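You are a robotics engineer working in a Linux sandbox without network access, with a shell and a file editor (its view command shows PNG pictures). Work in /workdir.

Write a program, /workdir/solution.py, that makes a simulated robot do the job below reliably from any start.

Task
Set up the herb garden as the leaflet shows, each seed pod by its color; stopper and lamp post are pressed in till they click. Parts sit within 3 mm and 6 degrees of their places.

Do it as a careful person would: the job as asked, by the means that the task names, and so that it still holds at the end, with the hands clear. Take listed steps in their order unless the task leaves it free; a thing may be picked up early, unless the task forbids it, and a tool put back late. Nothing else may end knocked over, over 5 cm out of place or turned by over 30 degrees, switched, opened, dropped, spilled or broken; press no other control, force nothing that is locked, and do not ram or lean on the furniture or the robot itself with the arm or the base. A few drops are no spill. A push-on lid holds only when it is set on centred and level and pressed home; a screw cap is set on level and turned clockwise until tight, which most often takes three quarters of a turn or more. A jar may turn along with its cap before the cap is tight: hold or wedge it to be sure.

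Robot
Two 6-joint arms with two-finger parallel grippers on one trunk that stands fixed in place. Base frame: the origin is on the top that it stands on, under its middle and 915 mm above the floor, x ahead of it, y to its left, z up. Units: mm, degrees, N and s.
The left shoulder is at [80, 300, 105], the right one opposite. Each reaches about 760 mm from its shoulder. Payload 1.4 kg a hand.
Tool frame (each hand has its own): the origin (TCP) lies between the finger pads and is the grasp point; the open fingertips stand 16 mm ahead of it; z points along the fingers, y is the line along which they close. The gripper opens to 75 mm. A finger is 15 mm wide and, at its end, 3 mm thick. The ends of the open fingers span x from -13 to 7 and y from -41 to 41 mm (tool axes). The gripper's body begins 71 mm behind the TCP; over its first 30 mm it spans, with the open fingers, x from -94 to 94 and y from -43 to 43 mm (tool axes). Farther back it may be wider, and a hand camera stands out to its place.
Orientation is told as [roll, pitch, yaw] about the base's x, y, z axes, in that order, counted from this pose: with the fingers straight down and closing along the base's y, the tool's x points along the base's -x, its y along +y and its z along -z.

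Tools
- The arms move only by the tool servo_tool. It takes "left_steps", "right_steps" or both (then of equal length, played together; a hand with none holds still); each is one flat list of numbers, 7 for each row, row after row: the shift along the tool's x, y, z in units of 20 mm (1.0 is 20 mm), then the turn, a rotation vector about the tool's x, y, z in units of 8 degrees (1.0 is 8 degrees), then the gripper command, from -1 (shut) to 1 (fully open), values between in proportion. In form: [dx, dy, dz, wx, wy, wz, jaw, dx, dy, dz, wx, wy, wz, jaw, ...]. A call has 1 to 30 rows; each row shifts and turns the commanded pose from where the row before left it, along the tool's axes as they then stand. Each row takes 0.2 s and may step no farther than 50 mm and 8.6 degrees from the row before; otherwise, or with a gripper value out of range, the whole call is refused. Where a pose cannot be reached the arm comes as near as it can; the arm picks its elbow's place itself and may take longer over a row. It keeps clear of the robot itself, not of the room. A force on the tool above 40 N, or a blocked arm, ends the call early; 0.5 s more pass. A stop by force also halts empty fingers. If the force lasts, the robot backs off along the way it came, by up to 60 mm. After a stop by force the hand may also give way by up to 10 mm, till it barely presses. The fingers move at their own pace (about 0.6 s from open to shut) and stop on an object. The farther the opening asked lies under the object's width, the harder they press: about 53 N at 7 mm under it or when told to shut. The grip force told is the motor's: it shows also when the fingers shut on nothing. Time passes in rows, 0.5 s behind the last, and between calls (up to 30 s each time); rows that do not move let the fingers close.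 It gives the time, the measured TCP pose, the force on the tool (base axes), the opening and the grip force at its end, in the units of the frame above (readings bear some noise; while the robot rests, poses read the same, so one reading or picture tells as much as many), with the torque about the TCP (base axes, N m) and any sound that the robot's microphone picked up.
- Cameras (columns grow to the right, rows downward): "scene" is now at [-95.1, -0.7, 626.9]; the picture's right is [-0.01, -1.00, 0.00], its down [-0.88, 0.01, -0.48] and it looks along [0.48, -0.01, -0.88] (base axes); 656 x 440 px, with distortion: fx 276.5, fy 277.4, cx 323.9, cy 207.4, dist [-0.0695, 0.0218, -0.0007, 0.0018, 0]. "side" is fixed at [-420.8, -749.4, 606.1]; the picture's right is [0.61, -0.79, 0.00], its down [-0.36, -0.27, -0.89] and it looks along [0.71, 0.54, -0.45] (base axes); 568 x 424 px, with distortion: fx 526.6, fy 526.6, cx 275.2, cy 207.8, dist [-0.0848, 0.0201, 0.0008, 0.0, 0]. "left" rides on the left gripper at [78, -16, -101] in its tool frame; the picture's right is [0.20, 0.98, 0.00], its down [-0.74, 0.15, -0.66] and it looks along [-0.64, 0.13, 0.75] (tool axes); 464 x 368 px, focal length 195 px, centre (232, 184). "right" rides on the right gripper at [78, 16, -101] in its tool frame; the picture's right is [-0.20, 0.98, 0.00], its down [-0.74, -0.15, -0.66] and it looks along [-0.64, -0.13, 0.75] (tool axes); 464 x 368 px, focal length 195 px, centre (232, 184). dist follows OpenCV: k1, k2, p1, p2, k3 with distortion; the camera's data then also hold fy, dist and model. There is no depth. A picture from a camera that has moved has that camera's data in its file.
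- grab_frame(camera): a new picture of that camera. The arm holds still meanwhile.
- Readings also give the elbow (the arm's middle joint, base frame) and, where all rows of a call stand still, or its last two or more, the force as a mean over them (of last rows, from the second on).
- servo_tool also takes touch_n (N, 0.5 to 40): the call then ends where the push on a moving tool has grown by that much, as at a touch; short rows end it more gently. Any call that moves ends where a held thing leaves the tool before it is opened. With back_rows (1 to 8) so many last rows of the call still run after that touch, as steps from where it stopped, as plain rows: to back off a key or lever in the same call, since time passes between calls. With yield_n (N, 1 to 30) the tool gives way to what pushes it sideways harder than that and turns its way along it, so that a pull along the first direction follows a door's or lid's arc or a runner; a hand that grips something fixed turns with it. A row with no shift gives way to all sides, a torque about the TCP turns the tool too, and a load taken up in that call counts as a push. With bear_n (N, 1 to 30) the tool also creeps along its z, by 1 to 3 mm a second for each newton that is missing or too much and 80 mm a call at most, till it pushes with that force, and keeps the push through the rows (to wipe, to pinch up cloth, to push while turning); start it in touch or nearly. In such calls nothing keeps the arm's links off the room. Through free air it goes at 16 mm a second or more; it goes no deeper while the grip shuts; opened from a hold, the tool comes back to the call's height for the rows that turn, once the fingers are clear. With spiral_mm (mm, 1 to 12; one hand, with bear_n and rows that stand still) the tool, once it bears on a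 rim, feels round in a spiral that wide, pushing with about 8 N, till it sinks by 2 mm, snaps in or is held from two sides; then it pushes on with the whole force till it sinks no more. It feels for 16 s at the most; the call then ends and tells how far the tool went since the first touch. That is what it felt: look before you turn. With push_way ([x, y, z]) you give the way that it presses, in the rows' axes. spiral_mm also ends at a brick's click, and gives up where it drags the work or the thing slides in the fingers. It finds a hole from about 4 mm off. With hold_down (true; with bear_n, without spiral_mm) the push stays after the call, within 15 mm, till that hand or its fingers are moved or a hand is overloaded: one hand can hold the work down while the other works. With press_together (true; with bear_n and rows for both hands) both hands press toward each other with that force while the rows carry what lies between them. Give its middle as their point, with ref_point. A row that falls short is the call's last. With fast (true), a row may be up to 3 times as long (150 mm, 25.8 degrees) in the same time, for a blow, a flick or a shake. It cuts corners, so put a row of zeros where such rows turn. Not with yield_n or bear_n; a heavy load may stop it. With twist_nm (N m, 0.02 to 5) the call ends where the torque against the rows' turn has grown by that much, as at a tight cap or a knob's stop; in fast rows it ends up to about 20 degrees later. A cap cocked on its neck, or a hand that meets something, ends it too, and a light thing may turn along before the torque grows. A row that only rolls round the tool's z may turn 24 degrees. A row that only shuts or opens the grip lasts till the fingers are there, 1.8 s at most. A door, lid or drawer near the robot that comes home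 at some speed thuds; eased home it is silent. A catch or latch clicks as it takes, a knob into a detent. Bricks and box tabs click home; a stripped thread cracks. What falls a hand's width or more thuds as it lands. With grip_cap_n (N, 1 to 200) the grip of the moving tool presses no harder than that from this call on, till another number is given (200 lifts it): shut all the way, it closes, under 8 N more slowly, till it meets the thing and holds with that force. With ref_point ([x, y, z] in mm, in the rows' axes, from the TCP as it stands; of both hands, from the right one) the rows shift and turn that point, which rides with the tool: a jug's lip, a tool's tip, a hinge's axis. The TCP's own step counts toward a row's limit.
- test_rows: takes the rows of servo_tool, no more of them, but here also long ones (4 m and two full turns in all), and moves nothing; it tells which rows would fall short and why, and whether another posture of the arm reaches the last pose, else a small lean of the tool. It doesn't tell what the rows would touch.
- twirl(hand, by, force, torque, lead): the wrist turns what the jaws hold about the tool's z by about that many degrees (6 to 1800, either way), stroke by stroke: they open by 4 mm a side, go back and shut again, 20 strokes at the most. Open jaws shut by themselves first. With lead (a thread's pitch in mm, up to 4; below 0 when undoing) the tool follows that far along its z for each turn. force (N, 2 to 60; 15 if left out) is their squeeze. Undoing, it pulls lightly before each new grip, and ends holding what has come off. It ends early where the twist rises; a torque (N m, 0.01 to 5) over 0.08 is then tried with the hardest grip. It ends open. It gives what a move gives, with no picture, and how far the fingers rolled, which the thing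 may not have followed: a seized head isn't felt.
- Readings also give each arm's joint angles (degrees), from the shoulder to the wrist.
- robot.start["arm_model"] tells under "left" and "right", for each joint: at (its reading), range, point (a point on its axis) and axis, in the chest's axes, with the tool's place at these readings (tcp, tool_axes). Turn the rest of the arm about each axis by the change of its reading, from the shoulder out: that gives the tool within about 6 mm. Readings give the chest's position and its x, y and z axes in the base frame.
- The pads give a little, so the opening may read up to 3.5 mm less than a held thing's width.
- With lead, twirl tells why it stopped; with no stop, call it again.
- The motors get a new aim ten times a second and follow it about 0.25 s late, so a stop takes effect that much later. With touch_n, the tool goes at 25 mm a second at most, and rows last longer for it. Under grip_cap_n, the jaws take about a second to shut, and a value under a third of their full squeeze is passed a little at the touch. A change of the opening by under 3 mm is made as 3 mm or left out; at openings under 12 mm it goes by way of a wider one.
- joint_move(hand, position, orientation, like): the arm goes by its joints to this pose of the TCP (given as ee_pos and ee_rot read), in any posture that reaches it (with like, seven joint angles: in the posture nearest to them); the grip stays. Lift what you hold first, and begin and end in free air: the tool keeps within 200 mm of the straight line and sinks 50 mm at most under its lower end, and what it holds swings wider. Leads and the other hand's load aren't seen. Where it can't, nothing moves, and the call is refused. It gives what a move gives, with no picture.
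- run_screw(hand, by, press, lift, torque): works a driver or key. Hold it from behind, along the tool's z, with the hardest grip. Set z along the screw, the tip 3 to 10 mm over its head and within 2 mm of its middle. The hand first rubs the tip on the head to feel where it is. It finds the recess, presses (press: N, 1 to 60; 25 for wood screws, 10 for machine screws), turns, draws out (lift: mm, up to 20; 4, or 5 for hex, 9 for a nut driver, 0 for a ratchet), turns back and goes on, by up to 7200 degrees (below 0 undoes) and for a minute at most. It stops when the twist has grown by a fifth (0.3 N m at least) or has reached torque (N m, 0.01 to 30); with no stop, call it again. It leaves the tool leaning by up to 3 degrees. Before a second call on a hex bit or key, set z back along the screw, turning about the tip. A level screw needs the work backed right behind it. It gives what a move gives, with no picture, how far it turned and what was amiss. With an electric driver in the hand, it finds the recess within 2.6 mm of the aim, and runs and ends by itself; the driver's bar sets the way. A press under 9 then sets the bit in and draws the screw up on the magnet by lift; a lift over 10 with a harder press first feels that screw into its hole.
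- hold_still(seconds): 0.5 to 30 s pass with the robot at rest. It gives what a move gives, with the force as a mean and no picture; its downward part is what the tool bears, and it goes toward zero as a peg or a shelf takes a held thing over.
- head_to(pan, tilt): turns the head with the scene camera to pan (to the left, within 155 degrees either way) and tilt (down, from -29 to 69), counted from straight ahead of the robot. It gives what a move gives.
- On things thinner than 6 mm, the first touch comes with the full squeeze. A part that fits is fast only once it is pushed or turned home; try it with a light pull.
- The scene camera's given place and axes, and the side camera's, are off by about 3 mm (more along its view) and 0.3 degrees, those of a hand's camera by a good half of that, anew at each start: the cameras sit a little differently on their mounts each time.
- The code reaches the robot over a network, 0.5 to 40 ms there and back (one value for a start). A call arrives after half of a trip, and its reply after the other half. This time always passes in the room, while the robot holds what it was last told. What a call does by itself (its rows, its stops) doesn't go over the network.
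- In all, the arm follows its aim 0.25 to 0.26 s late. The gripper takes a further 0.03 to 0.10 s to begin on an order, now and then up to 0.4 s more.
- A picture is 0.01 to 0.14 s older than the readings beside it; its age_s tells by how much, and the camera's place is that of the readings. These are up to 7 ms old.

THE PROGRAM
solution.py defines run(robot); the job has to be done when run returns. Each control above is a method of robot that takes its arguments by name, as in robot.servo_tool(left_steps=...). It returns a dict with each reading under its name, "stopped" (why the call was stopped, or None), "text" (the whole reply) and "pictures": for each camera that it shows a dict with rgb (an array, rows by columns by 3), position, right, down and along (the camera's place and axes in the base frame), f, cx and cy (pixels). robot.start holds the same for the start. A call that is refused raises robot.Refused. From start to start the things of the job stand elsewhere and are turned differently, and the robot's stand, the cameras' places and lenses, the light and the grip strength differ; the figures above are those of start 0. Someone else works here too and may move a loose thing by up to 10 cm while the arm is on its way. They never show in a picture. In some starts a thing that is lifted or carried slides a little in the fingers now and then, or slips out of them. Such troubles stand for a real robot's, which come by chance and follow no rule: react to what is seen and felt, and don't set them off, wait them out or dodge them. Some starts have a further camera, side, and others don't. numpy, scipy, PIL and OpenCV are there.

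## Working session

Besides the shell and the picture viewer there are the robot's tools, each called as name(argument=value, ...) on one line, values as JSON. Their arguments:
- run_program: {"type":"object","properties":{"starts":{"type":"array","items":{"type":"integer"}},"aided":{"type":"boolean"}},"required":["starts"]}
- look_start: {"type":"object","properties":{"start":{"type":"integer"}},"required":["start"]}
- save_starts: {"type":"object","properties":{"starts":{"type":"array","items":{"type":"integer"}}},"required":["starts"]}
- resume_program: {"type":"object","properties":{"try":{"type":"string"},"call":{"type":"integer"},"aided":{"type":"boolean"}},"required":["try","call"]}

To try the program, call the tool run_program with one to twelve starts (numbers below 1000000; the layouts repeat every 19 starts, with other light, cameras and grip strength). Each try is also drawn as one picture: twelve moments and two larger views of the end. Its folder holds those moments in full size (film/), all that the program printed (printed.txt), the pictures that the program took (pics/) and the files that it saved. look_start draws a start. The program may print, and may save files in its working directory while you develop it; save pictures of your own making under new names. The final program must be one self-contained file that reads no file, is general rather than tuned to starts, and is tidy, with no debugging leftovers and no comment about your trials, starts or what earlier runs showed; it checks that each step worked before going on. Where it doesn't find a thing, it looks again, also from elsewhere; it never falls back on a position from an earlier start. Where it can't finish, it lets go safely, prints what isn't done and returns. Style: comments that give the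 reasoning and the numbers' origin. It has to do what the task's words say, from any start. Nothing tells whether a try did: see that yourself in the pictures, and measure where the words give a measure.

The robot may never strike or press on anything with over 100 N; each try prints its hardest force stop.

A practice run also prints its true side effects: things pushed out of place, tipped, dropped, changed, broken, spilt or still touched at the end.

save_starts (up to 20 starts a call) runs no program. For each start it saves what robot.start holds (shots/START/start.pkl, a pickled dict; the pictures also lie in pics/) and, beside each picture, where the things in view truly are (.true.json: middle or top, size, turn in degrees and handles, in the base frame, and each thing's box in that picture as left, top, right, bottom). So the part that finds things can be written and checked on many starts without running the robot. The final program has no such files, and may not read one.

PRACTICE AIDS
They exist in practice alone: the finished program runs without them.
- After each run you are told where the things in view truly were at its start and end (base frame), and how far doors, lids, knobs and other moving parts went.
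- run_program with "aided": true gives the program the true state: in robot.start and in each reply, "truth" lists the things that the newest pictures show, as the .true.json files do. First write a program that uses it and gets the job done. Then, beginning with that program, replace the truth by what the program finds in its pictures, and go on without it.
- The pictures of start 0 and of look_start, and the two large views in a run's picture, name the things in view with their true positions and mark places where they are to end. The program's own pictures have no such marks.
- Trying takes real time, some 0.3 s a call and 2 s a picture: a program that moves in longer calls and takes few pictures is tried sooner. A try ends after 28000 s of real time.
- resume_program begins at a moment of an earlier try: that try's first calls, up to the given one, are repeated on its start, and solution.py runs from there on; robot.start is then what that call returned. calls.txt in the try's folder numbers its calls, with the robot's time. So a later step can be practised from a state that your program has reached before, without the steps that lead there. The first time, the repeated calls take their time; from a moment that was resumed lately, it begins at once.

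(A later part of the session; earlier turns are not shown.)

```bash
cd /workdir; cat src/g_job.py
```

```text
# ------------------------------------------------------------------- the job

class Step(NamedTuple):
    """How one part is put in."""
    part: str
    side: str              # the hand on whose side it is laid out
    base: str              # the thing that takes it
    seat: tuple            # where its foot comes to rest in that thing
    entry: float           # how far above the seat it meets the rim
    hold: tuple            # where it is gripped: x, y, the fingertips' height, the top
    width: float           # between the fingers
    lean: float            # the hand's lean that suits it
    squeeze: float
    tilt: tuple = (0, 0)   # about its x and y, to dip a corner into the rim
    slide: tuple = (0, 0, 0, 0)  # that corner's way to the walls: from, height, push outward and down
    gap: float = 6         # between a finger and the part, before and after the grip
    click: bool = False


BACK_FIRST = 'purple', 'blue', 'green', 'red', 'yellow'
STEPS = [
    Step('pump', 'left', 'tank', (CRADLE_X, 0, TANK_FLOOR), 6.3, (-2, 0, 16, 33.6), 39.5, 22, 40, (-3, -3.5), (3, 0, -1, 2)),
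    Step('deck', 'left', 'tank', (0, 0, 66.7), 9.3, (9, 0, 7, 23), 11, 15, 50, (2, 3.2), (-3, 4, 1.3, 0)),
    Step('dipstick', 'left', 'deck', (*DIPSTICK_HOLE, DECK_TOP - 50), 50, (0, 0, 54, 66), 16, 10, 30),
    Step('stopper', 'left', 'deck', (*STOPPER_HOLE, DECK_TOP - 6.3), 6.3, (0, 0, 14, 23), 16, 12, 50, click=True),
    *(Step(colour + ' pod', 'right', 'deck', (*POD_HOLES[colour], DECK_TOP - POD_RING), POD_RING,
           (0, 0, 36, POD_TOP), 38, 18, 15) for colour in BACK_FIRST),
    *(Step('dome', 'right', colour + ' pod', (0, 0, POD_FLOOR), POD_TOP - POD_FLOOR, (0, 0, 9, 20), 30, 18, 8)
      for colour in BACK_FIRST),
    Step('post', 'left', 'tank', (SOCKET_X, 0, 35), 40.5, (0, 0, 112, 140), 24, 30, 50, (-5, -9), (3, 0, -1, 2), 14, True),
    Step('hood', 'right', 'post', (-SLEEVE_X, 0, POST_TOP - 30), 30, (48, 0, 14, 26.3), 30, 42, 50, (-4, -8), (-3, 0, .8, 1.5), 14)]
TURN = Step('tank', 'left', 'tank', (0, 0, 0), 0, (0, 110.6, 54, TANK_TOP), 9, 18, 50, gap=12)


class Errand:
    """Takes one part to its seat."""

    def __init__(self, gardener, step):
        self.gardener, self.step, self.side, self.world = gardener, step, step.side, gardener.world
        self.arm, self.base = gardener.arms[step.side], self.world[step.base]
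        parts = [thing for thing in self.world.things if thing.name == step.part and thing not in gardener.done]
        self.part = max(parts, key=lambda thing: (thing.located, thing.place[1]))
        self.nose = flat(SLEEVE_X if step.part == 'hood' else 0)  # the middle of the end that goes in
        self.clear = max(block.top for block in self.part.blocks) - step.hold[2] + 15  # lifts the fingers off it
        self.opening = step.width + 2 * step.gap
        self.eyes = [self.side]
        self.grip = self.spin = self.home = None

    @property
    def hand(self):
        return self.gardener.hand(self.side)

    @property
    def seat(self):
        return self.base.pose @ flat(*self.step.seat)

    @property
    def offset(self):
        """The part's pose against its seat, taken at its nose."""
        self.world.follow_arms()
        seat = self.seat @ flat(yaw=yaw_of(inv(self.seat) @ self.part.pose) * self.part.round)
        return six(inv(seat @ self.nose) @ self.part.pose @ self.nose)

    def glide(self, *goals, step, push=None):
        self.gardener.glide(self.side, goals, step, push)

    def look(self, *things):
        """Looks with the hand and any other eye. Returns whether one confirms these things."""
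        return any([self.gardener.look(eye).confirms(*things) for eye in self.eyes])

    def plan(self):
        """Chooses the grip (the hand's pose in the part's frame) and the turn at the seat."""
        step, part, gardener = self.step, self.part, self.gardener
        x, y, tip, top = step.hold
        turns = np.arange(-90, 91, 15) if part.round else [0]
        points = gardener.body(self.side, self.opening)[::2]
        options = []
        for lean in step.lean + np.arange(-9, 19, 3):
            # The middle of what the pads cover lies on the part's middle.
            sine, cosine = np.sin(np.radians(lean)), np.cos(np.radians(lean))
            pad = -1, 0, (8 * sine + 16 * cosine - (top - tip) / 2) / cosine
            grips = np.array([flat(yaw=turn) @ hand_pose((x, y, (tip + top) / 2), 0, lean) @ inv(frame(pad)) for turn in turns])
            costs = []
            for pose, above, apart in ((part.pose, raised(part.pose, 30), [part]),
                                       (self.seat, self.lined_up(min(step.entry, 40) + 10, 0, 0), [part, self.base] if step.base != 'tank' else [part])):
                strain = gardener.strain(self.side, np.array([pose @ grips, above @ grips])).max(0)
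                costs.append(strain + (7 - gardener.clearance(pose @ grips, points, apart)).clip(0) ** 2 / 2)
            # A pod is not turned, so that its label reads from the front.
            for i, j in itertools.product(range(len(turns)), repeat=2):
                if i == j or 'pod' not in part.name:
                    options.append((costs[0][i] + costs[1][j] + abs(lean - step.lean) / 5, turns[j] - turns[i], grips[i]))
        cost, self.spin, self.grip = min(options, key=lambda option: option[0])
        note('   plan cost %.1f lean %d turn %d spin %d' % (cost, 180 - tilt_of(self.grip), wrap(yaw_of(self.grip) + 180), self.spin))

    def approach(self):
        """Goes over the part, and follows it if it has been moved."""
        part, gardener = self.part, self.gardener
        near = part.place if part.place.any() else self.world['mat' if self.side == 'left' else 'board'].place
        sightings = gardener.sightings(self.side, part, near)
        part.slack = spreads(6, .1, 0, 0 if part.round else 5), np.eye(4)
        while True:
            if part.located:
                self.plan()
                self.arm.set_jaw(self.opening + 12)
                gardener.travel(self.side, raised(part.pose @ self.grip, min(self.clear + 30, 100)))
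                self.world.loosen(part, spreads(1.5, .1, 0, 0 if part.round else 1))
                if self.look(part):
                    self.arm.set_jaw(self.opening)
                    self.glide(raised(part.pose @ self.grip, min(self.clear - 7, 30)), step=5)
                    if self.look(part):
                        return
                    self.glide(raised(self.hand, self.clear + 15), step=8)
            next(sightings)

    def grasp(self):
        part, world, arm, step = self.part, self.world, self.arm, self.step
        self.approach()
        for _ in range(4):
            if length((self.hand - part.pose @ self.grip)[:3, 3]) > 2:
                self.glide(part.pose @ self.grip, step=3)
        arm.grip(0, grip_cap_n=step.squeeze)
        note('   width', arm.width)
        if abs(arm.width - step.width + 1) > 4:
            raise Trouble('the fingers missed it')
        # The closing fingers centre the part and square it up.
        world.loosen(part, np.array([.4, 2, .1, .3, .3, 0 if part.round else 2]), inv(part.pose) @ flat(*part.place, yaw_of(self.hand)))
        grip = flat(yaw=(yaw_of(inv(part.pose) @ self.hand) - yaw_of(self.grip)) * part.round) @ self.grip
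        world.constrain(part, world.hands[self.side], grip, np.eye(4), np.array([1e3, .3, 1e3, .4, 1e3, .4]))
        self.look()

    def lift(self):
        part, world, arm = self.part, self.world, self.arm
        self.home, arm.holding = part.pose, arm.width
        world.attach(part, world.hands[self.side])
        # Between flat pads a thing can slide two ways and pivot.
        part.slack = np.array([4, .2, 4, .3, 6, .3]), inv(part.local)
        note('   in hand', six(inv(part.local) @ inv(self.grip)))
        self.glide(raised(self.hand, 40), step=4)
        world.loosen(part, spreads(.15, .15, .2, .1))
        self.look()

    def let_go(self):
        self.arm.grip(self.opening)
        self.glide(raised(self.hand, self.clear), step=4)

    def lined_up(self, height, outward, tilt):
        """The part's pose over its seat, shifted and tipped away from the shoulder."""
        away = np.array([1, -SIGN[self.side]])
        aside = frame((*outward * away, height), (*tilt * np.array(self.step.tilt) * (-away[1], away[0]), 0))
        return self.seat @ self.nose @ aside @ inv(self.nose)

    def over(self, height, outward=0, tilt=0):
        """The hand's pose that lines the part up."""
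        return self.lined_up(height, outward, tilt) @ flat(yaw=self.spin) @ inv(self.part.local)

    def carry(self):
        """Takes the part over its seat, and follows the tank if that has been moved."""
        gardener, step, tank, other = self.gardener, self.step, self.world['tank'], OTHER[self.side]
        sightings = gardener.sightings(self.side, tank, tank.place)
        while True:
            hover = self.over(max(step.entry + 25, TANK_TOP + 20 - self.seat[2, 3]), step.slide[0], 1)
            if step.part == 'hood':
                # The holding hand cannot see this fit, so the other one comes to look.
                hulls = [hull for pose in (hover, self.over(0)) for hull in
                         self.world.robot_hulls(self.side, self.world.joints_for(self.side, pose)[0])]
                gardener.watch(other, raised(self.seat @ self.nose, step.entry)[:3, 3], 160, 0, hulls)
                self.eyes = [self.side, other]
            gardener.travel(self.side, hover)
            self.world.loosen(tank, spreads(1, 0, 0, .3))
            if self.look(*(thing for thing in self.world.known if tank in thing.lineage)):
                self.show('hover')
                return
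            next(sightings)

    def force(self, outward, down):
        """The wind-up that pushes the part's nose toward the far corner of its seat, and down."""
        way = self.seat[:3, :3] @ (outward, -SIGN[self.side] * outward, -down)
        return self.arm.wind_up((self.part.local @ self.nose)[:3, 3], way)

    def touched(self):
        """Admits that a touch may have shifted the tank, and the part in the pads."""
        self.world.loosen(self.world['tank'], spreads(1, 0, 0, .4))
        self.world.loosen(self.part, np.array([.2, 0, .2, .3, 1.5, .3]), inv(self.part.local))

    def enter(self):
        """Lowers the part into its rim. Returns whether it went in."""
        over, entry, (short, level, outward, down) = self.over, self.step.entry, self.step.slide
        depth = min(entry, 14) if any(self.step.tilt) else 6
        self.glide(over(entry + level + 10, short, 1), step=3)
        self.look()
        self.show('seen')
        if any(self.step.tilt):
            self.glide(over(entry + level, short, 1), step=1.5, push=0)
            self.show('touch')
            self.glide(over(entry + level - .5, short, 1), step=.2, push=self.force(0, down))
            self.show('down')
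            self.glide(over(entry + level - 1, 0, 1), step=.6, push=self.force(outward, down))
            self.show('slid')
            if length(self.offset[:2]) > 10:
                return False
            # It sinks as it is righted, so that the corner cannot jump out again.
            self.glide(over(max(min(self.offset[2], entry) - 7, 0)), step=1, push=self.force(outward / 2, down))
            self.show('righted')
            if length(self.offset[:2]) > 12:
                return False
        self.glide(over(entry - depth), step=1.5, push=0)
        self.touched()
        self.show('sunk')
        if depth < 14:
            self.look()
        self.show('IN' if self.offset[2] < entry - depth / 2 else 'BLOCKED')
        if self.offset[2] > entry - depth / 2:
            return False
        self.world.constrain(self.part, self.base, self.nose, inv(self.base.pose) @ self.seat @ self.nose, spreads(1.5, 1e3, 1e3, 1e3))
        return True

    def lower(self):
        """Lowers the part a little at a time, so that a jam is met gently."""
        while self.offset[2] > .5:
            goal = max(self.offset[2] - 10, -2)
            self.glide(self.over(goal), step=2, push=0)
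            self.show('down')
            if goal < 0 or self.offset[2] > goal + 5:
                break

    def press(self):
        """Presses the part along its axis, harder each time, till it clicks."""
        for force in range(6, 37, 5):
            if not self.arm.clicked and length(self.offset[:2]) < 10:
                self.glide(self.hand, step=1, push=self.force(0, force))
                self.show('pressed')
        self.glide(self.hand, step=1, push=0)
        return self.arm.clicked

    def back_out(self):
        self.glide(raised(self.hand, max(self.step.entry + 14 - self.offset[2], 0)), step=3, push=0)
        self.touched()
        self.look()

    def insert(self):
        self.arm.clicked = False
        for _ in range(4):
            if self.enter():
                self.lower()
                pressed = not self.step.click or self.press()
                self.look()
                self.show('seated')
                if pressed and self.offset[2] < SEATED:
                    return
            self.back_out()
        raise Trouble('it does not go in')

    def release(self):
        part, world = self.part, self.world
        world.attach(part, self.base)
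        self.let_go()
        world.loosen(part, spreads(1, 1.5, 1, 0 if part.round else 1))
        part.slack = spreads(3, 3, 4, 0 if part.round else 3), np.eye(4)
        self.look()
        self.show('released')
        part.slack = None
        if part.name not in ('post', 'hood'):
            world.put(part, self.base, flat(*self.step.seat), spreads(.5, .3, .2, 0 if part.round else .4))

    def make_room(self):
        gardener, other = self.gardener, OTHER[self.side]
        if gardener.bearing(other) < -8:
            gardener.travel(other, gardener.around(other, 0, 230))
        if gardener.bearing(self.side) > 90:
            gardener.travel(self.side, gardener.around(self.side, 60, 260))

    def run(self):
        self.make_room()
        self.grasp()
        self.lift()
        self.carry()
        self.insert()
        self.release()
        self.gardener.done.append(self.part)

    def abandon(self):
        """Frees the hand. What it still holds is set down where it came from."""
        part, world = self.part, self.world
        if self.arm.holding:
            self.gardener.travel(self.side, raised(self.home, 35) @ inv(part.local))
            self.look()
            self.glide(self.home @ inv(part.local), step=2)
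        if part.parent is world.hands[self.side]:
            world.put(part, None, flat(*part.place[:2], TRAY_TOP, yaw_of(part.pose)), spreads(3, .3, .1, 0 if part.round else 3))
            part.located = bool(self.arm.holding)
        part.slack = None
        self.let_go()


class Turning(Errand):
    """Turns the empty tank on the counter by its left wall, so that both wrists can work high above it."""

    def best_turn(self):
        """The least turn that brings post and hood within easy reach; 30 degrees would be too much."""
        turns = np.arange(-26, 27, 2)
        costs = abs(turns) / 10
        for side, hand in (('left', hand_pose((SOCKET_X, 0, 235), 0, 33)), ('right', hand_pose((26, 0, 275), 0, 45))):
            costs += self.gardener.strain(side, np.array([self.part.pose @ flat(yaw=turn) @ hand for turn in turns]))
        note('   turn', yaw_of(self.part.pose), turns[costs.argmin()], costs.min(), costs[13])
        return turns[costs.argmin()]

    def run(self):
        if abs(self.best_turn()) < 3:
            return
        self.make_room()
        self.grasp()
        tank, grip = self.part.pose, inv(self.part.pose) @ self.hand
        self.glide(*(tank @ flat(yaw=turn) @ grip for turn in np.linspace(0, self.best_turn(), 6)[1:]), step=3)
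        self.part.located, self.part.slack = False, None
        self.let_go()
        next(self.gardener.sightings(self.side, self.part, tank[:3, 3]))
        self.show('turned')


SEATED = 20


def persist(errand):
    """Makes errands and runs them till one works."""
    for _ in range(3):
        attempt = errand()
        try:
            return attempt.run()
        except Trouble as trouble:
            print('Trouble with the %s: %s' % (attempt.step.part, trouble))
            note('!! TROUBLE', trouble)
            attempt.abandon()
    raise Trouble('three attempts failed')


def work(gardener):
    for step in STEPS[len(gardener.done):]:
        checkpoint(gardener)
        note('==', step.part, step.base)
        if step.part == 'deck':  # the last chance to take the tank by its wall
            persist(functools.partial(Turning, gardener, TURN))
        persist(functools.partial(Errand, gardener, step))


def run(robot):
    gardener = Gardener(robot)
    gardener.survey()
    work(gardener)
```

```bash
cd /workdir; cat src/a_geometry.py src/b_shapes.py src/c_view.py
```

```text
"""Sets up the herb garden: pump, deck, dipstick, stopper, pods, domes, post, hood.

The arms' readings are millimetres and degrees off, and the fits are about a
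millimetre, so the cameras do the measuring. Every thing is a few simple blocks
whose outlines are fitted to the edges in the pictures. One Kalman filter keeps
the poses of all things, hands and cameras, so that a held part is known relative
to its seat. Each part is then looked at, gripped, lined up over its seat, lowered
by feel, let go and looked at again.

Units are mm, degrees and N. Poses are 4 x 4 matrices. A thing's own frame has its
origin in the middle of its foot, x toward its back, y to its left and z up.
"""
import functools
import itertools
from typing import NamedTuple

import cv2
import numpy as np
from scipy.spatial import ConvexHull
from scipy.spatial.transform import Rotation

UP = np.array([0., 0., 1.])
HAND_DOWN = np.diag([-1., 1., -1., 1.])  # the tool's axes at roll = pitch = yaw = 0
SIGN, OTHER = {'left': 1, 'right': -1}, {'left': 'right', 'right': 'left'}
inv = np.linalg.inv


# ------------------------------------------------------------------ geometry

def length(v):
    return np.linalg.norm(v, axis=-1)


def unit(v):
    return v / np.maximum(length(v), 1e-9)[..., None]


def frame(place=(0, 0, 0), turn=(0, 0, 0)):
    """The pose at a place, turned by a rotation vector."""
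    pose = np.eye(4)
    pose[:3, :3] = cv2.Rodrigues(np.radians(np.array(turn, float)))[0]
    pose[:3, 3] = place
    return pose


def flat(x=0, y=0, z=0, yaw=0):
    return frame((x, y, z), (0, 0, yaw))


def from_axes(place, axes):
    """The pose with these three axes, which may be rounded."""
    u, _, vt = np.linalg.svd(np.transpose(axes))
    pose = frame(place)
    pose[:3, :3] = u @ vt
    return pose


def six(pose):
    """Place and rotation vector of a pose, or of each of a stack of poses."""
    turn = Rotation.from_matrix(pose[..., :3, :3]).as_rotvec(degrees=True)
    return np.concatenate([pose[..., :3, 3], turn], -1)


def nudge(step):
    """The inverse of six()."""
    return frame(step[:3], step[3:])


def at(pose, points):
    """Points of a frame, told in the frame that its pose is given in."""
    points = np.asarray(points, float)
    moved = points @ np.swapaxes(pose[..., :3, :3], -1, -2)
    return moved + (pose[..., None, :3, 3] if points.ndim > 1 else pose[..., :3, 3])


def skew(v):
    return np.array([[0, -v[2], v[1]], [v[2], 0, -v[0]], [-v[1], v[0], 0]])


def adjoint(pose):
    """Turns a small step of a frame into the same motion told in the outer frame."""
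    turn = pose[:3, :3]
    return np.block([[turn, np.radians(skew(pose[:3, 3]) @ turn)], [0 * turn, turn]])


def yaw_of(pose):
    return np.degrees(np.arctan2(pose[1, 0], pose[0, 0]))


def tilt_of(pose):
    return np.degrees(np.arccos(np.clip(pose[2, 2], -1, 1)))


def wrap(angle, period=360):
    return (angle + period / 2) % period - period / 2


def raised(pose, height):
    return flat(z=height) @ pose


def hand_pose(place, yaw, lean):
    """A hand that heads along yaw, its fingers leaning forward from straight down."""
    return flat(*place, yaw) @ frame(turn=(0, -lean, 0)) @ HAND_DOWN


# -------------------------------------------------------------------- shapes

class Block:
    """An upright block with rounded corners, or a hole of that shape.

    half: half its size along x and y. edges: which outlines show in pictures, of
    t(op), b(ottom) and s(ides); a capital adds those within the silhouette. taper: how
    much narrower its foot is. tone: its colour. shade: 1 if it is always lighter than
    what lies beside it, -1 if darker.
    """

    def __init__(self, half, heights, middle=(0, 0), radius=0, bevel=0, taper=0, edges='tbs',
                 hole=False, solid=True, tone=None, shade=0):
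        self.half, self.middle = np.array(half, float), np.array([*middle, 0.])
        self.bottom, self.top = heights
        self.radius, self.bevel, self.taper, self.edges = radius, bevel, taper, edges
        self.hole, self.solid, self.tone, self.shade = hole, solid and not hole, tone, shade
        self.core = np.array([*self.half - radius, 0])
        self.slope = taper / (self.top - self.bottom)
        self.spacing = np.clip(self.half.sum() / 14, 2, 8)
        # Points and outward normals round the block: a side and a corner at a time.
        points, normals = [], []
        for quarter, corner in enumerate(self.core * [(1, 1, 0), (-1, 1, 0), (-1, -1, 0), (1, -1, 0)]):
            out, along = flat(yaw=90 * quarter)[:3, :2].T
            for share in self.shares(2 * abs(self.core @ along)):
                points.append(corner + radius * out - along * share * 2 * abs(self.core @ along))
                normals.append(out)
            for share in self.shares(radius * np.pi / 2):
                normals.append(flat(yaw=90 * (quarter + share))[:3, 0])
                points.append(corner + radius * normals[-1])
        self.rim, self.normals = np.array(points) + self.middle, np.array(normals)
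        # Bounding planes (normal, offset), to tell what the block hides.
        around = np.array([flat(yaw=yaw)[:3, 0] for yaw in np.arange(0, 360, 22.5 if radius > 4 else 90)])
        offsets = around @ self.middle + abs(around) @ self.core + radius - self.slope * self.top
        self.planes = np.vstack([np.c_[around - self.slope * UP, offsets],
                                 [*UP, self.top], [*-UP, -self.bottom]])

    def shares(self, span):
        count = int(span / self.spacing + .5)
        return (np.arange(count) + .5) / max(count, 1)

    def outline(self, eye):
        """Points of the edges that face an eye: place, direction, outward normal, shade."""
        found = [(np.zeros((0, 3)),) * 3 + (np.zeros(0),)]
        side = unit(self.normals - self.slope * UP) * (-1 if self.hole else 1)
        along = np.cross(UP, self.normals)
        for key, height, cap, inset in (('t', self.top, UP, 0), ('b', self.bottom, -UP, self.taper)):
            if key in self.edges.lower():
                points = self.rim - inset * self.normals + height * UP
                sight = unit(eye - points)
                cap_shows, side_shows = sight @ cap > 0, (sight * side).sum(1) > 0
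                crease = cap_shows & side_shows
                out = unit(np.cross(along, sight))
                out *= np.sign((out * (cap + side)).sum(1))[:, None]
                # A bevel draws the outline in from the sharp corner.
                points = points + self.bevel * (np.where(crease[:, None], unit(cap + side), out) - cap - side)
                keep = cap_shows | side_shows if key.upper() in self.edges else cap_shows != side_shows
                found.append((points[keep], along[keep], out[keep], np.where(crease, 0, self.shade)[keep]))
        shares = self.shares(self.top - self.bottom)[:, None] if 's' in self.edges.lower() else []
        for hand in (1, -1) if len(shares) else ():
            # The upright line at which the line of sight grazes the block.
            head = self.middle + self.top * UP
            out = unit(np.cross(UP, eye - head)) * hand
            for _ in range(3):
                corner = head + np.sign(out) * self.core
                sight = (eye - corner) * [1, 1, 0]
                cosine = (self.radius + self.slope * (eye - corner)[2]) / max(length(sight), 1e-6)
                out = unit(cosine * unit(sight) + hand * np.sqrt(max(0, 1 - cosine ** 2)) * np.cross(UP, unit(sight)))
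            if abs(cosine) < 1:
                down = (self.bottom - self.top) * UP - self.taper * out
                found.append((corner + self.radius * out + shares * down, unit(down) + 0 * shares,
                              out + 0 * shares, np.full(len(shares), self.shade)))
        beside = (eye - self.middle) * [1, 1, 0]
        if 'S' in self.edges and (abs(beside[:2]) > self.half + .2 * length(beside)).all():
            corner = self.middle + np.sign(beside) * (self.core + .7 * self.radius) + self.top * UP
            found.append((corner + shares * (self.bottom - self.top) * UP, UP + 0 * shares,
                          unit(np.cross(UP, beside)) + 0 * shares, np.zeros(len(shares))))
        return [np.concatenate(column) for column in zip(*found)]

    def holds(self, other):
        return self.distance(other.middle + UP * (other.bottom + other.top) / 2) < 0

    def distance(self, points):
        """How far points lie outside the block (below zero: inside)."""
        past = abs(points - self.middle) - self.core
        aside = length(np.maximum(past[..., :2], 0)) + np.minimum(past[..., :2].max(-1), 0) - self.radius
        above = np.maximum(points[..., 2] - self.top, self.bottom - points[..., 2])
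        return np.hypot(np.maximum(aside, 0), np.maximum(above, 0)) + np.minimum(np.maximum(aside, above), 0)


def disc(radius, heights, middle=(0, 0), **look):
    return Block((radius, radius), heights, middle, radius, **look)


def behind(planes, eye, points, depth):
    """Which points an eye sees only through more than this depth of a convex body."""
    rays = points - eye
    rate = rays @ planes[:, :3].T
    cross = (planes[:, 3] - planes[:, :3] @ eye) / np.where(abs(rate) < 1e-9, 1e-9, rate)
    enter = np.where(rate < 0, cross, 0).max(1).clip(0)
    leave = np.where(rate >= 0, cross, 1).min(1).clip(max=1)
    return (leave - enter) * length(rays) > depth


# The kit's sizes were measured by fitting these outlines to close-up pictures from
# many sides. The leaflet gives the order of the steps and each pod's hole.
TRAY_TOP = 9  # of the mat and the board that the parts are laid out on
TANK_FLOOR, TANK_TOP, CRADLE_X, SOCKET_X = 8, 76, 30, 82.3
DECK_TOP, POD_RING, POD_FLOOR, POD_TOP, POST_TOP = 5, 33.2, 40, 47, 190
SLEEVE_X = 104.8
POD_HOLES = {'green': (-30, 70), 'red': (-30, 0), 'yellow': (-30, -70),
             'purple': (26, 45), 'blue': (26, -45)}
STOPPER_HOLE, DIPSTICK_HOLE = (44, 88), (44, -88)
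STANDS = {'dipstick': (78, 40), 'post': (78.2, 110.2)}  # sleeves on the mat that hold these upright

SHAPES = {
    'tank': [
        Block((69.5, 115), (0, TANK_TOP), radius=4, bevel=1, edges='ts', solid=False, tone='white'),
        Block((66.6, 112.1), (TANK_FLOOR, TANK_TOP), bevel=1, edges='t', hole=True),
        Block((19.8, 24), (TANK_FLOOR, 13.2), (CRADLE_X, 0), edges='tb', solid=False, shade=-1),
        Block((16.7, 20.9), (TANK_FLOOR, 13.2), (CRADLE_X, 0), edges='tb', hole=True),
        Block((11.8, 17.1), (0, 75.4), (SOCKET_X, 0), edges='ts', solid=False),
        Block((7.5, 12.5), (20, 75.4), (SOCKET_X, 0), edges='T', hole=True, shade=1),
        *(Block((1.5, 115), (0, TANK_TOP), (x, 0), edges='') for x in (68, -68)),
        *(Block((69.5, 1.5), (0, TANK_TOP), (0, y), edges='') for y in (113.5, -113.5))],
    'mat': [
        Block((110, 140), (0, 8.3), radius=15, edges='tb', solid=False, tone='mat'),
        disc(10.9, (TRAY_TOP, 27.2), STANDS['dipstick']),
        Block((12.5, 17.4), (TRAY_TOP, 33.5), STANDS['post'])],
    'board': [Block((135, 150), (0, 7.2), radius=15, edges='tb', solid=False, tone='wood')],
    'pump': [
        Block((16.7, 19.7), (0, 33.6), radius=2.6, bevel=2.6, tone='black', shade=-1),
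        disc(5, (33.6, 46), bevel=1.8, tone='blue')],
    'deck': [
        Block((65, 110), (0, DECK_TOP), edges='tb', tone='slate'),
        *(disc(15.3, (0, DECK_TOP), place, edges='Tb', hole=True, tone='slate') for place in POD_HOLES.values()),
        disc(10.7, (0, DECK_TOP), STOPPER_HOLE, edges='tb', hole=True),
        disc(5.3, (0, DECK_TOP), DIPSTICK_HOLE, edges='tb', hole=True),
        Block((24.1, 4.4), (DECK_TOP, 23), (25.7, 0), radius=1.5, bevel=1.5, edges='ts')],
    'dipstick': [
        disc(8, (50, 66), bevel=1, tone='orange'),
        disc(4.3, (0, 50), edges='s', tone='white')],
    'stopper': [
        disc(13, (6.3, 10), bevel=.3, edges='tb', tone='teal'),
        disc(7.9, (10, 23), bevel=1, edges='ts'),
        disc(8.9, (0, 6.3), bevel=1, edges='bs')],
    'post': [Block((7, 12), (0, POST_TOP), radius=1, bevel=1, edges='tbS')],
    'hood': [
        Block((37.6, 100), (0, 11), (37.6, 0), radius=20, bevel=1.6, edges='tb', tone='white'),
        Block((40.5, 15), (11, 26.3), (52.2, 0), radius=1.5, bevel=1.5, edges='ts'),
        Block((12, 17.3), (0, 34), (SLEEVE_X, 0))],
    'dome': [
        disc(15, (0, 28.3), bevel=10, edges='t', tone='glass'),
        disc(15, (0, 18), edges='bs', tone='glass')],
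    **{colour + ' pod': [
        disc(19.1, (POD_RING, 46.6), bevel=.3, tone=colour),
        disc(15.4, (POD_FLOOR, 44.8), edges='T', hole=True),
        disc(14.1, (0, POD_RING), bevel=.5, taper=2, edges='bs', tone='black', shade=-1)]
       for colour in POD_HOLES}}


def hand_hulls(opening, side):
    """Corners of the two fingers, the gripper's body and its camera, in the tool frame.

    The finger's wedge was measured in pictures of one hand taken by the other.
    """
    finger = np.array([(7, 0, 16), (-3, 0, 16), (7, 3, 16), (-3, 3, 16), (7, 0, -70), (7, 26, -62),
                       (7, 26, -70), (-98, 0, -47), (-98, 0, -65), (-98, 26, -55)]) + (0, opening / 2, 0)
    body = np.array(list(itertools.product((-98, 7), (-48, 48), (-62, -170))))
    camera = np.array(list(itertools.product((7, 100), (-25, 25), (-88, -125))))
    return [finger, finger * (1, -1, 1), body, camera + (0, -16 if side == 'left' else 16, 0)]


# ------------------------------------------------------------------ pictures

# Colours in View.image's channels, less the counter's colour, which takes out the
# exposure and the colour cast. They are medians over pictures under many lights.
TONES = {'white': (0, -.09, -.14), 'black': (-1.2, -.05, -.12), 'slate': (-.6, -.06, -.12),
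         'steel': (-.2, -.02, -.1), 'glass': (-.2, -.02, -.1), 'mat': (-.3, -.19, -.03),
         'wood': (-.32, .22, .32), 'teal': (-.63, -.73, -.49), 'orange': (-.36, .35, .38),
         'green': (-.76, -.5, .13), 'red': (-.95, .87, .36), 'yellow': (-.33, .12, .65),
         'purple': (-.74, .33, -.33), 'blue': (-.7, -.36, -.51)}


def blurred(image, sigma):
    return cv2.GaussianBlur(image, (0, 0), sigma)


class View:
    """A picture, prepared for finding edges and colours. Points are in the camera's frame."""

    def __init__(self, picture):
        self.told = from_axes(picture['position'], [picture['right'], picture['down'], picture['along']])
        self.focal = np.array([picture['f'], picture.get('fy', picture['f'])])
        self.centre = np.array([picture['cx'], picture['cy']]) - .5
        self.dist = picture.get('dist')
        self.rgb = picture['rgb']
        self.size = np.array(self.rgb.shape[1::-1])
        # Logarithms make an edge equally strong in sun and shade. The three channels
        # are lightness, red against green, and yellow against blue.
        logs = np.log(blurred(self.rgb.astype(np.float32), .6) + 25)
        self.image = logs @ np.array([[.3, 1, .4], [.5, -1, .4], [.2, 0, -.8]], np.float32)
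        self.counter = None  # the counter's colour, once it has been read off
        self.maps = {}
        self.fits = {}  # for each fitted thing: how clearly its edges show, and how many points

    def score(self, *things):
        """By how much things fit better than by chance, which favours short outlines."""
        fits = np.array([self.fits[thing] for thing in things if thing in self.fits]).reshape(-1, 2)
        count = max(fits[:, 1].sum(), 1)
        return fits.prod(1).sum() / count - .2 - .7 / np.sqrt(count)

    def confirms(self, *things):
        return self.score(*things) > 0

    def pixels(self, points):
        x, y = (points[..., i] / np.maximum(points[..., 2], 1) for i in (0, 1))
        if self.dist is not None:
            k1, k2, p1, p2, _ = self.dist
            r2 = np.minimum(x * x + y * y, 4)
            gain = 1 + k1 * r2 + k2 * r2 * r2
            x, y = (x * gain + 2 * p1 * x * y + p2 * (r2 + 2 * x * x),
                    y * gain + 2 * p2 * x * y + p1 * (r2 + 2 * y * y))
        return np.stack([x, y], -1) * self.focal + self.centre

    def shows(self, points):
        pixels = self.pixels(points)
        return ((pixels > 4) & (pixels < self.size - 5)).all(-1) & (points[..., 2] > 20)

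    def lookup(self, pixels):
        """Row and column of the nearest pixels, to index a map with."""
        index = np.clip(pixels + .5, 0, self.size - 1).astype(int)
        return index[..., 1], index[..., 0]

    def edge_map(self, blur):
        """How clearly an edge faces each of eight ways at each pixel; 0 on speckle."""
        if blur not in self.maps:
            image = blurred(self.image, blur / 2)
            dx, dy = (cv2.Sobel(image, -1, *way) * max(1, blur / 2) / 8 for way in ((1, 0), (0, 1)))
            rise = np.array([length(dx * np.cos(a) + dy * np.sin(a)) for a in np.arange(8) * np.pi / 8], np.float32)
            rise -= np.roll(rise, 4, 0)
            self.maps[blur] = np.array([blurred(layer / (abs(layer) + .04), blur * .7) for layer in rise])
        return self.maps[blur]

    def tone_map(self, tone):
        """How well each pixel has a colour, from 0 to 1. Strong colours vary more."""
        if tone not in self.maps:
            mean = np.array(TONES[tone])
            spread = np.array([.35, 0, 0]) + np.array([0, 1, 1]) * (.07 + .25 * length(mean[1:]))
            self.maps[tone] = np.exp(-length((self.image - self.counter - mean) / spread) ** 2 / 2)
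        return self.maps[tone]

    def edginess(self, outline, pixels, blur):
        """How clearly an edge runs along an outline at each of these pixels."""
        way = np.round(np.arctan2(outline.normals[:, 1], outline.normals[:, 0]) * 8 / np.pi).astype(int) % 8
        return self.edge_map(blur)[(way, *self.lookup(pixels))]

    def likeness(self, outline, pixels, blur):
        """How much the picture looks like an outline at these pixels, in edges and colour."""
        score = self.edginess(outline, pixels, blur)
        for tone in set(outline.tones) - {''}:
            own = outline.tones == tone
            step = (1 + blur) * outline.normals[own]
            inside, outside = (self.tone_map(tone)[self.lookup(pixels[..., own, :] + way * step)] for way in (-1, 1))
            score[..., own] = score[..., own] * (.4 + .6 * inside) + .5 * (inside - outside) + .3 * (inside - .5)
        return score

    def crossings(self, outline, reach):
        """Offsets and strengths of the edges that cross the normals of an outline."""
        offsets = np.arange(-reach - 1, reach + 1.01, .5)
        normals, profile = outline.normals[:, None], 0
        for aside in (-1.2, 0, 1.2):
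            grid = outline.pixels[:, None] + offsets[:, None] * normals + aside * normals[..., ::-1] * (1, -1)
            profile += cv2.remap(self.image, grid.astype(np.float32), None, cv2.INTER_CUBIC,
                                 borderMode=cv2.BORDER_REPLICATE) / 3
        change = profile[:, 2:] - profile[:, :-2]
        rise = length(change) * (change[..., 0] * outline.shades[:, None] <= 0)
        before, here, after = rise[:, :-2], rise[:, 1:-1], rise[:, 2:]
        peak = (here > before) & (here >= after) & (here > .015)
        # A parabola through three samples places the peak between them.
        places = offsets[2:-2] + (before - after) / 4 / np.where(peak, before - 2 * here + after, -1)
        return places, np.where(peak, here / (here + .05), 0)


class Outline:
    """The edges of a shape that a camera can see, at a pose in the camera's frame."""

    def __init__(self, view, blocks, pose, screens=()):
        eye = inv(pose)[:3, 3]
        columns = []
        for block in blocks:
            points, along, out, shades = block.outline(eye)
            keep = np.ones(len(points), bool)
            for other in blocks:
                if other.solid and other is not block and not (block.hole and other.holds(block)):
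                    keep &= ~behind(other.planes, eye, points, 1.5 + 2 * other.bevel)
            extra = np.full(len(points), block.spacing), np.full(len(points), block.tone or '', 'U8')
            columns.append([column[keep] for column in (points, along, out, shades, *extra)])
        self.view = view
        self.points, self.along, self.out, self.shades, self.spacings, self.tones = map(np.concatenate, zip(*columns))
        self.place(pose)
        self.whole = self.weights.sum()
        if screens:
            self.keep(in_sight(view, screens, at(pose, self.points)))
            self.place(pose)

    def keep(self, chosen):
        for name in ('points', 'along', 'out', 'shades', 'spacings', 'tones'):
            setattr(self, name, getattr(self, name)[chosen])

    def place(self, pose):
        """Projects the points, and notes how their pixels move with a step of the pose."""
        seen = at(pose, self.points)
        self.pixels = self.view.pixels(seen)
        shift = np.stack([(self.view.pixels(seen + .1 * axis) - self.pixels) / .1 for axis in pose[:3, :3].T], -1)
        self.motion = np.concatenate([shift, np.radians(np.cross(self.points[:, None], shift))], -1)
        along, out = ((shift @ way[..., None])[..., 0] for way in (self.along, self.out))
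        across = unit(along)[:, ::-1] * (1, -1)
        self.normals = across * np.sign((across * out).sum(1))[:, None]
        # Points less than 3 pixels apart tell much the same, so they share one weight.
        self.weights = np.minimum(length(along) * self.spacings / 3, 1)


def in_sight(view, screens, points):
    """Which points are in the picture and not hidden. A screen is (planes, depth)."""
    clear = view.shows(points)
    for planes, depth in screens:
        clear[clear] = ~behind(planes, np.zeros(3), points[clear], depth)
    return clear
```

```bash
cd /workdir; cat src/d_world.py
```

```text
# ----------------------------------------------------------------- the world

def spreads(shift, height, tilt, yaw):
    return np.array([shift, shift, height, tilt, tilt, yaw], float)


class Node:
    """A frame whose pose within its parent is estimated: a thing, a hand or a camera."""

    def __init__(self, name, slot, parent, local):
        self.name, self.slot, self.parent, self.local = name, slot, parent, local
        self.blocks = SHAPES.get(name, [])
        self.round = name.split()[-1] in ('pod', 'dome', 'stopper', 'dipstick')
        self.located = False
        self.slack = None  # spreads and axes of a shift that may have happened unseen
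        self.basis = np.eye(6)  # turns the node's six unknowns into a step of its pose

    def shift(self, step):
        self.local = self.local @ nudge(step)

    @property
    def pose(self):
        return self.local if self.parent is None else self.parent.pose @ self.local

    @property
    def place(self):
        return self.pose[:3, 3]

    @property
    def lineage(self):
        return [self] + (self.parent.lineage if self.parent else [])

    @property
    def radius(self):
        return max(length(block.rim).max() for block in self.blocks)


class Joints(Node):
    """An arm's tool frame. Its six unknowns are the errors of the joints' readings."""

    def __init__(self, name, slot, parent, local):
        super().__init__(name, slot, parent, local)
        self.arm, self.errors, self.read = None, np.zeros(6), local

    def shift(self, step):
        self.errors = self.errors + step
        self.local, jacobian, _ = self.arm.forward(self.arm.joints + self.errors)
        self.basis = np.kron(np.eye(2), self.local[:3, :3].T) @ jacobian


class Estimate:
    """A Kalman filter over a tree of frames. Its state is a small step of each."""

    def __init__(self):
        self.nodes, self.covariance = [], np.zeros((0, 0))

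    def add(self, name, parent=None, local=np.eye(4), spread=np.zeros(6), kind=Node):
        count = len(self.covariance)
        self.nodes.append(kind(name, slice(count, count + 6), parent, local))
        self.covariance = np.pad(self.covariance, (0, 6))
        self.loosen(self.nodes[-1], spread)
        return self.nodes[-1]

    def loosen(self, node, spread, axes=np.eye(4)):
        """Admits that a node may have moved, along axes given in its own frame."""
        step = adjoint(axes) * spread
        self.covariance[node.slot, node.slot] += step @ step.T

    def fade(self, node, share):
        """Keeps only a share of what is known of a node's step from its parent."""
        node.local = nudge(share * six(node.local))
        self.covariance[node.slot] *= share
        self.covariance[:, node.slot] *= share

    def put(self, node, parent, local, spread):
        """Forgets a node's pose and begins anew."""
        self.fade(node, 0)
        node.parent, node.local, node.located = parent, local, True
        self.loosen(node, spread)

    def save(self):
        return self.covariance.copy(), [dict(vars(node)) for node in self.nodes]

    def restore(self, saved):
        self.covariance = saved[0].copy()
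        for node, state in zip(self.nodes, saved[1]):
            vars(node).update(state)

    def relative(self, node, other):
        """How the state moves a node against another, in the node's own axes."""
        rows, back = np.zeros((6, len(self.covariance))), inv(node.pose)
        for sign, chain in ((1, node.lineage), (-1, other.lineage if other else [])):
            for link in chain:
                rows[:, link.slot] += sign * adjoint(back @ link.pose) @ link.basis
        return rows

    def doubt(self, node, other):
        """The standard deviations of a node's pose against another."""
        rows = self.relative(node, other)
        return np.sqrt(np.diag(rows @ self.covariance @ rows.T).clip(0))

    def attach(self, node, parent):
        """From now on a node rides with another."""
        change = np.eye(len(self.covariance))
        change[node.slot] = self.relative(node, parent)
        self.covariance = change @ self.covariance @ change.T
        node.parent, node.local = parent, inv(parent.pose) @ node.pose if parent else node.pose

    def update(self, rows, noise, information, evidence):
        """Takes in evidence on rows @ state + noise, given in information form."""
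        prior = rows @ self.covariance @ rows.T + noise
        gain = self.covariance @ rows.T @ inv(np.eye(len(rows)) + information @ prior)
        step = gain @ evidence
        self.covariance -= gain @ information @ rows @ self.covariance
        self.covariance = (self.covariance + self.covariance.T) / 2
        for node in self.nodes:
            node.shift(step[node.slot])

    def constrain(self, node, other, mark, other_mark, spread):
        """Takes in that a frame marked on a node meets one marked on another, along its own axes."""
        information = np.diag(1 / np.square(spread))
        offset = six(inv(node.pose @ mark) @ other.pose @ other_mark)
        self.update(adjoint(inv(mark)) @ self.relative(node, other), np.zeros((6, 6)), information, information @ offset)


class World(Estimate):
    """Where the things, hands and cameras are, as far as the pictures have shown."""

    def __init__(self, start, arms):
        super().__init__()
        self.arms, self.random = arms, np.random.default_rng(0)
        self.told, self.cameras, self.hands, self.counter = {}, {}, {}, {}
        self.told['scene'] = self.add('told')
        # The cameras' errors are the ones that the robot's description gives.
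        self.cameras['scene'] = self.add('camera', self.told['scene'], spread=spreads(2.5, 4, .3, .3))
        self.mounts = {}
        for side, arm in arms.items():
            # A hand's error has a lasting part and a part that changes with the posture.
            self.told[side] = self.add('joints', None, arm.pose, np.array([.7, .7, .7, 1.5, 1.5, 1.5]), Joints)
            self.told[side].arm = arm
            lasting = self.add('twist', self.told[side], spread=spreads(2.5, 2.5, 1.5, 2))
            self.hands[side] = self.add('hand', lasting, spread=self.SWAY)
            self.mounts[side] = inv(arm.read) @ View(start['pictures'][side]).told
            self.cameras[side] = self.add('camera', self.hands[side], self.mounts[side], spreads(1.4, 2.2, .2, .2))
        self.things = [self.add(name) for name in [*SHAPES, *['dome'] * 4]]

    SWAY = spreads(2, 2, .5, .5)

    def __getitem__(self, name):
        return next(thing for thing in self.things if thing.name == name)

    @property
    def known(self):
        return [thing for thing in self.things if thing.located]

    def follow_arms(self):
        """Takes over the arms' readings. A hand's error drifts as the arm travels."""
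        for side, arm in self.arms.items():
            way = six(inv(self.told[side].read) @ arm.pose)
            self.told[side].read = arm.pose
            self.told[side].shift(0)
            share = np.exp(-(length(way[:3]) + 4 * length(way[3:])) / 400)
            self.fade(self.hands[side], share)
            self.loosen(self.hands[side], self.SWAY * np.sqrt(1 - share ** 2))

    def joints_for(self, side, poses):
        """The joint angles to be read when a hand truly has these poses, and the misses."""
        arm, told = self.arms[side], self.told[side]
        true, miss = arm.solve(poses @ inv(self.hands[side].pose) @ told.pose, spare=-3)
        read, further = arm.solve(arm.forward(true - told.errors)[0])
        return read, miss + further

    def hand_at(self, side, joints):
        """Where a hand truly is at these joint angles."""
        told = self.told[side]
        return self.arms[side].forward(joints + told.errors)[0] @ inv(told.pose) @ self.hands[side].pose

    def open(self, camera, picture):
        """Makes a view of a picture, and notes where its camera was."""
        view = View(picture)
        view.camera, view.name = self.cameras[camera], camera
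        if camera == 'scene':
            self.told[camera].local = view.told
            self.loosen(view.camera, spreads(.2, .2, .03, .03))
        else:
            self.arms[camera].settle(view.told @ inv(self.mounts[camera]))
        self.follow_arms()
        bare = np.mgrid[0:450:15, -600:600:15, :1].reshape(3, -1).T.astype(float)
        for thing in self.known:
            bare = bare[thing.blocks[0].distance(at(inv(thing.pose), bare)) > 15]
        bare = at(inv(view.camera.pose), bare)
        bare = bare[in_sight(view, self.screens(view), bare)]
        if len(bare) > 60 or camera not in self.counter:
            self.counter[camera] = np.median(view.image[view.lookup(view.pixels(bare))], 0)
        view.counter = self.counter[camera]
        return view

    def robot_hulls(self, side, joints=None):
        """Corners of the convex pieces of an arm, as it stands or at these joint angles."""
        arm = self.arms[side]
        joints = arm.joints if joints is None else joints
        hand, pivots = self.hand_at(side, joints), arm.forward(joints)[2]
        ball = unit(np.array([way for way in itertools.product((-1., 0, 1), repeat=3) if any(way)]))
        links = [np.vstack([pivots[a] + radius * ball, pivots[b] + radius * ball])
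                 for a, b, radius in ((0, 2, 55), (2, 3, 45), (3, 5, 45))]
        return [at(hand, hull) for hull in hand_hulls(arm.width, side)] + links

    def screens(self, view, apart=None):
        """What may hide things in a view, as planes in the camera's frame."""
        eye, found = view.camera.pose, []
        for side in self.arms:
            for hull in self.robot_hulls(side):
                planes = ConvexHull(at(inv(eye), hull)).equations * (1, 1, 1, -1)
                planes[:, 3] += 2  # the hull's own edge must not be taken for a thing's
                if (planes[:, 3] < 0).any():  # else the camera is inside it
                    found.append((planes, 0))
        for thing in self.known:
            pose = inv(eye) @ thing.pose
            for block in thing.blocks:
                if block.solid and thing is not apart:
                    normals = block.planes[:, :3] @ pose[:3, :3].T
                    found.append((np.c_[normals, block.planes[:, 3] + normals @ pose[:3, 3]], 1.5 + 2 * block.bevel))
        return found

    def outline(self, view, thing):
        return Outline(view, thing.blocks, inv(view.camera.pose) @ thing.pose, self.screens(view, thing))

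    def observe(self, view):
        """Fits all things in a view: first the well known ones together, then the others singly."""
        tank = self['tank']
        loose = [thing for thing in self.known if thing.slack or self.doubt(thing, tank)[:2].max() > 3]
        settled = [thing for thing in self.known if thing not in loose]
        self.weigh(view, settled, self.hands.get(view.name, view.camera), (2 * self.SWAY, np.eye(4)))
        for thing in sorted(loose, key=lambda thing: -thing.radius):
            self.weigh(view, [thing], thing, thing.slack)

    def weigh(self, view, things, node, slack):
        """Fits things, and lets a node be farther off than thought if they then fit clearly better."""
        before = self.save()
        self.align(view, things)
        score, fits, plain = view.score(*things), dict(view.fits), self.save()
        if slack and any(thing in fits for thing in things):
            self.restore(before)
            self.loosen(node, *slack)
            if not self.align(view, things) or view.score(*things) < score + .06:
                self.restore(plain)
                view.fits = fits
            note('      weigh', node.name, '%.2f -> %.2f' % (score, view.score(*things))) if view.fits is not fits else 0

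    def align(self, view, things, again=True):
        """Fits the outlines of things to a view's edges, learns from it and tells whether they fit."""
        outlines = {thing: self.outline(view, thing) for thing in things}
        outlines = {thing: line for thing, line in outlines.items() if line.weights.sum() > max(5, line.whole / 10)}
        if not outlines:
            return False
        poses = [inv(view.camera.pose) @ thing.pose for thing in outlines]
        lines = list(outlines.values())
        # Each thing has seven unknowns: a step of its pose, and how far its edges seem
        # to lie outside it, as blur and glare make them do. A fit is never perfect, so
        # each view adds an error of its own, of about a tenth of a pixel.
        rows = np.vstack([np.pad(self.relative(thing, view.camera), ((0, 1), (0, 0))) for thing in outlines])
        noise = np.diag(np.concatenate([[*[.08 + .1 * pose[2, 3] / view.focal[0]] * 3, .1, .1, .1, .25]
                                        for pose in poses]) ** 2)
        prior = rows @ self.covariance @ rows.T + noise
        steps = self.guess(view, lines, prior)
        moved = max(length(line.motion @ step[:6]).mean() for line, step in zip(lines, steps))
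        for width in (1.8, 1.2, .8):
            information, evidence = np.zeros_like(prior), np.zeros_like(steps)
            matches = []
            for line, pose, step in zip(lines, poses, steps):
                line.place(pose @ nudge(step[:6]))
                slope = np.c_[(line.normals[:, None] @ line.motion)[:, 0], np.ones(len(line.points))]
                places, strengths = view.crossings(line, round(2 * width) + 1)
                matches.append((slope, places + (slope[:, :6] @ step[:6])[:, None], strengths))
            for _ in range(4):
                for i, (line, (slope, places, strengths)) in enumerate(zip(lines, matches)):
                    misses = places - (slope @ steps[i])[:, None]
                    pull = strengths / (1 + (misses / width) ** 2) ** 2
                    best = np.arange(len(pull)), pull.argmax(1)
                    weights = line.weights * pull[best]
                    # An edge is placed to 0.3 pixels, but a long one no better than 40 points.
                    weights *= min(1, 40 / max(weights.sum(), 1)) / .3 ** 2
                    information[7 * i:7 * i + 7, 7 * i:7 * i + 7] = slope.T @ (weights[:, None] * slope)
                    evidence[i] = slope.T @ (weights * places[best])
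                steps = (prior @ np.linalg.solve(np.eye(len(prior)) + information @ prior, evidence.ravel())).reshape(-1, 7)
        fits = {thing: (np.average(view.edginess(line, line.pixels, 1), weights=line.weights), line.weights.sum())
                for thing, line in outlines.items()}
        view.fits.update(fits)
        if not view.confirms(*things):
            return False  # any few that seem to fit do so by chance
        trusted = np.repeat([score > FAINT for score, _ in fits.values()], 7)
        covariance = self.covariance.copy()
        self.update(rows, noise, information * trusted, evidence.ravel() * trusted)
        if again and moved > 3:
            # What hides what has changed with so long a step: fit once more from here.
            self.covariance = covariance
            return self.align(view, things, again=False)
        return True

    def guess(self, view, lines, prior):
        """The steps that put outlines roughly on their edges, found by trying many."""
        sizes, ways = np.linalg.eigh(prior)
        root = ways * np.sqrt(sizes.clip(0))
        stride = 1 + sum(len(line.points) for line in lines) // 400
        motions = [line.motion @ root[7 * i:7 * i + 6] for i, line in enumerate(lines)]
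        # Only the few ways that shift pixels noticeably need to be tried.
        flow = np.concatenate(motions).reshape(-1, len(root))
        shifts, ways = np.linalg.eigh(flow.T @ flow / len(flow) * 2)
        ways = ways[:, shifts > .4 ** 2][:, -6:]
        if not ways.size:
            return np.zeros((len(lines), 7))
        reach = np.sqrt(shifts[-ways.shape[1]:])
        tries = self.random.normal(size=(int(np.clip(150 * np.prod(reach.clip(1)), 150, 2500)), len(reach))) * 1.3
        tries[0] = 0
        for blur in (3, 2, 1, 1):
            if blur == 1 or reach[-1] > blur:
                score = -(tries ** 2).sum(1) / 2
                total = sum(line.weights.sum() for line in lines)
                for line, motion in zip(lines, motions):
                    pixels = line.pixels + np.moveaxis(motion @ ways @ tries.T, -1, 0)
                    score += view.likeness(line, pixels, blur) @ line.weights * min(1, 30 / total)
                best = tries[np.argsort(-score)[:8]]
                jitter = self.random.normal(size=(30, *best.shape)) * np.minimum(.6 * blur / reach, .5)
                tries = np.vstack([best, *(best + jitter)])
        return (root @ ways @ best[0]).reshape(-1, 7)

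    def support(self, places):
        """The height at which a loose thing stands at each of these places."""
        heights = np.zeros(len(places))
        for name, height in (('mat', TRAY_TOP), ('board', TRAY_TOP)):
            tray = self[name]
            if tray.located:
                heights[tray.blocks[0].distance(at(inv(tray.pose), np.c_[places[:, :2], 3 + 0 * heights])) < 0] = height
        return heights

    def search(self, view, thing, centre, reach, yaw=0, swing=90):
        """The likeliest upright pose of a thing within reach of a place, and its score."""
        back = inv(view.camera.pose)
        scale = length(at(back, centre)) / view.focal[0]  # mm a pixel
        coarse = int(np.clip(thing.radius / scale / 10, 1, 5))
        step = 1.6 * coarse * scale
        turn = 0 if thing.round else min(np.degrees(step / thing.radius), 12)
        grid = np.arange(-reach, reach, step)
        tries = np.array(list(itertools.product(grid, grid, np.arange(-swing, swing, turn) if turn else [0])))
        tries = tries[length(tries[:, :2]) < reach] + (*centre[:2], yaw)
        jitter = np.array([step, step, turn]) / 2
        others = [other for other in self.known if other is not thing and other.name not in BESIDE]
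        for blur in (coarse, (coarse + 1) // 2, 1, 1):
            feet = np.c_[tries[:, :2], self.support(tries) * (thing.name not in ('mat', 'board'))]
            keep = (feet[:, 0] > 100) & (feet[:, 0] < 560) & view.shows(at(back, feet))
            for other in others:
                keep &= other.blocks[0].distance(at(inv(other.pose), feet) * (1, 1, 0) + (0, 0, other.blocks[0].top)) > 6
            tries, feet = tries[keep], feet[keep]
            if not len(tries):
                return None, 0
            # An outline changes slowly with the pose, so tries that lie near share one.
            scores = np.zeros(len(tries))
            _, groups = np.unique(np.round(tries / (.25 * scale * view.focal[0], .25 * scale * view.focal[0], 20)), axis=0, return_inverse=True)
            for group in range(groups.max() + 1):
                chosen = np.flatnonzero(groups == group)
                middle = back @ flat(*feet[chosen].mean(0), tries[chosen, 2].mean())
                line = Outline(view, thing.blocks, middle)
                line.keep(slice(None, None, 1 + len(line.points) // (60 if blur > 1 else 150)))
                line.place(middle)
                spin = np.exp(1j * np.radians(tries[chosen, 2:])) * (line.points[:, 0] + 1j * line.points[:, 1])
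                points = at(back, np.stack(np.broadcast_arrays(spin.real, spin.imag, line.points[:, 2]), -1) + feet[chosen, None])
                scores[chosen] = view.likeness(line, view.pixels(points), blur) * view.shows(points) @ line.weights / line.weights.sum()
            order = np.argsort(-scores)[:25]
            found = flat(*feet[order[0]], tries[order[0], 2]), scores[order[0]]
            tries = np.vstack([tries[order], *(tries[order] + self.random.normal(size=(25, len(order), 3)) * jitter)])
            jitter = jitter / 2
        return found


FAINT, CLEAR = .25, .35
BESIDE = ('mat', 'board')
```

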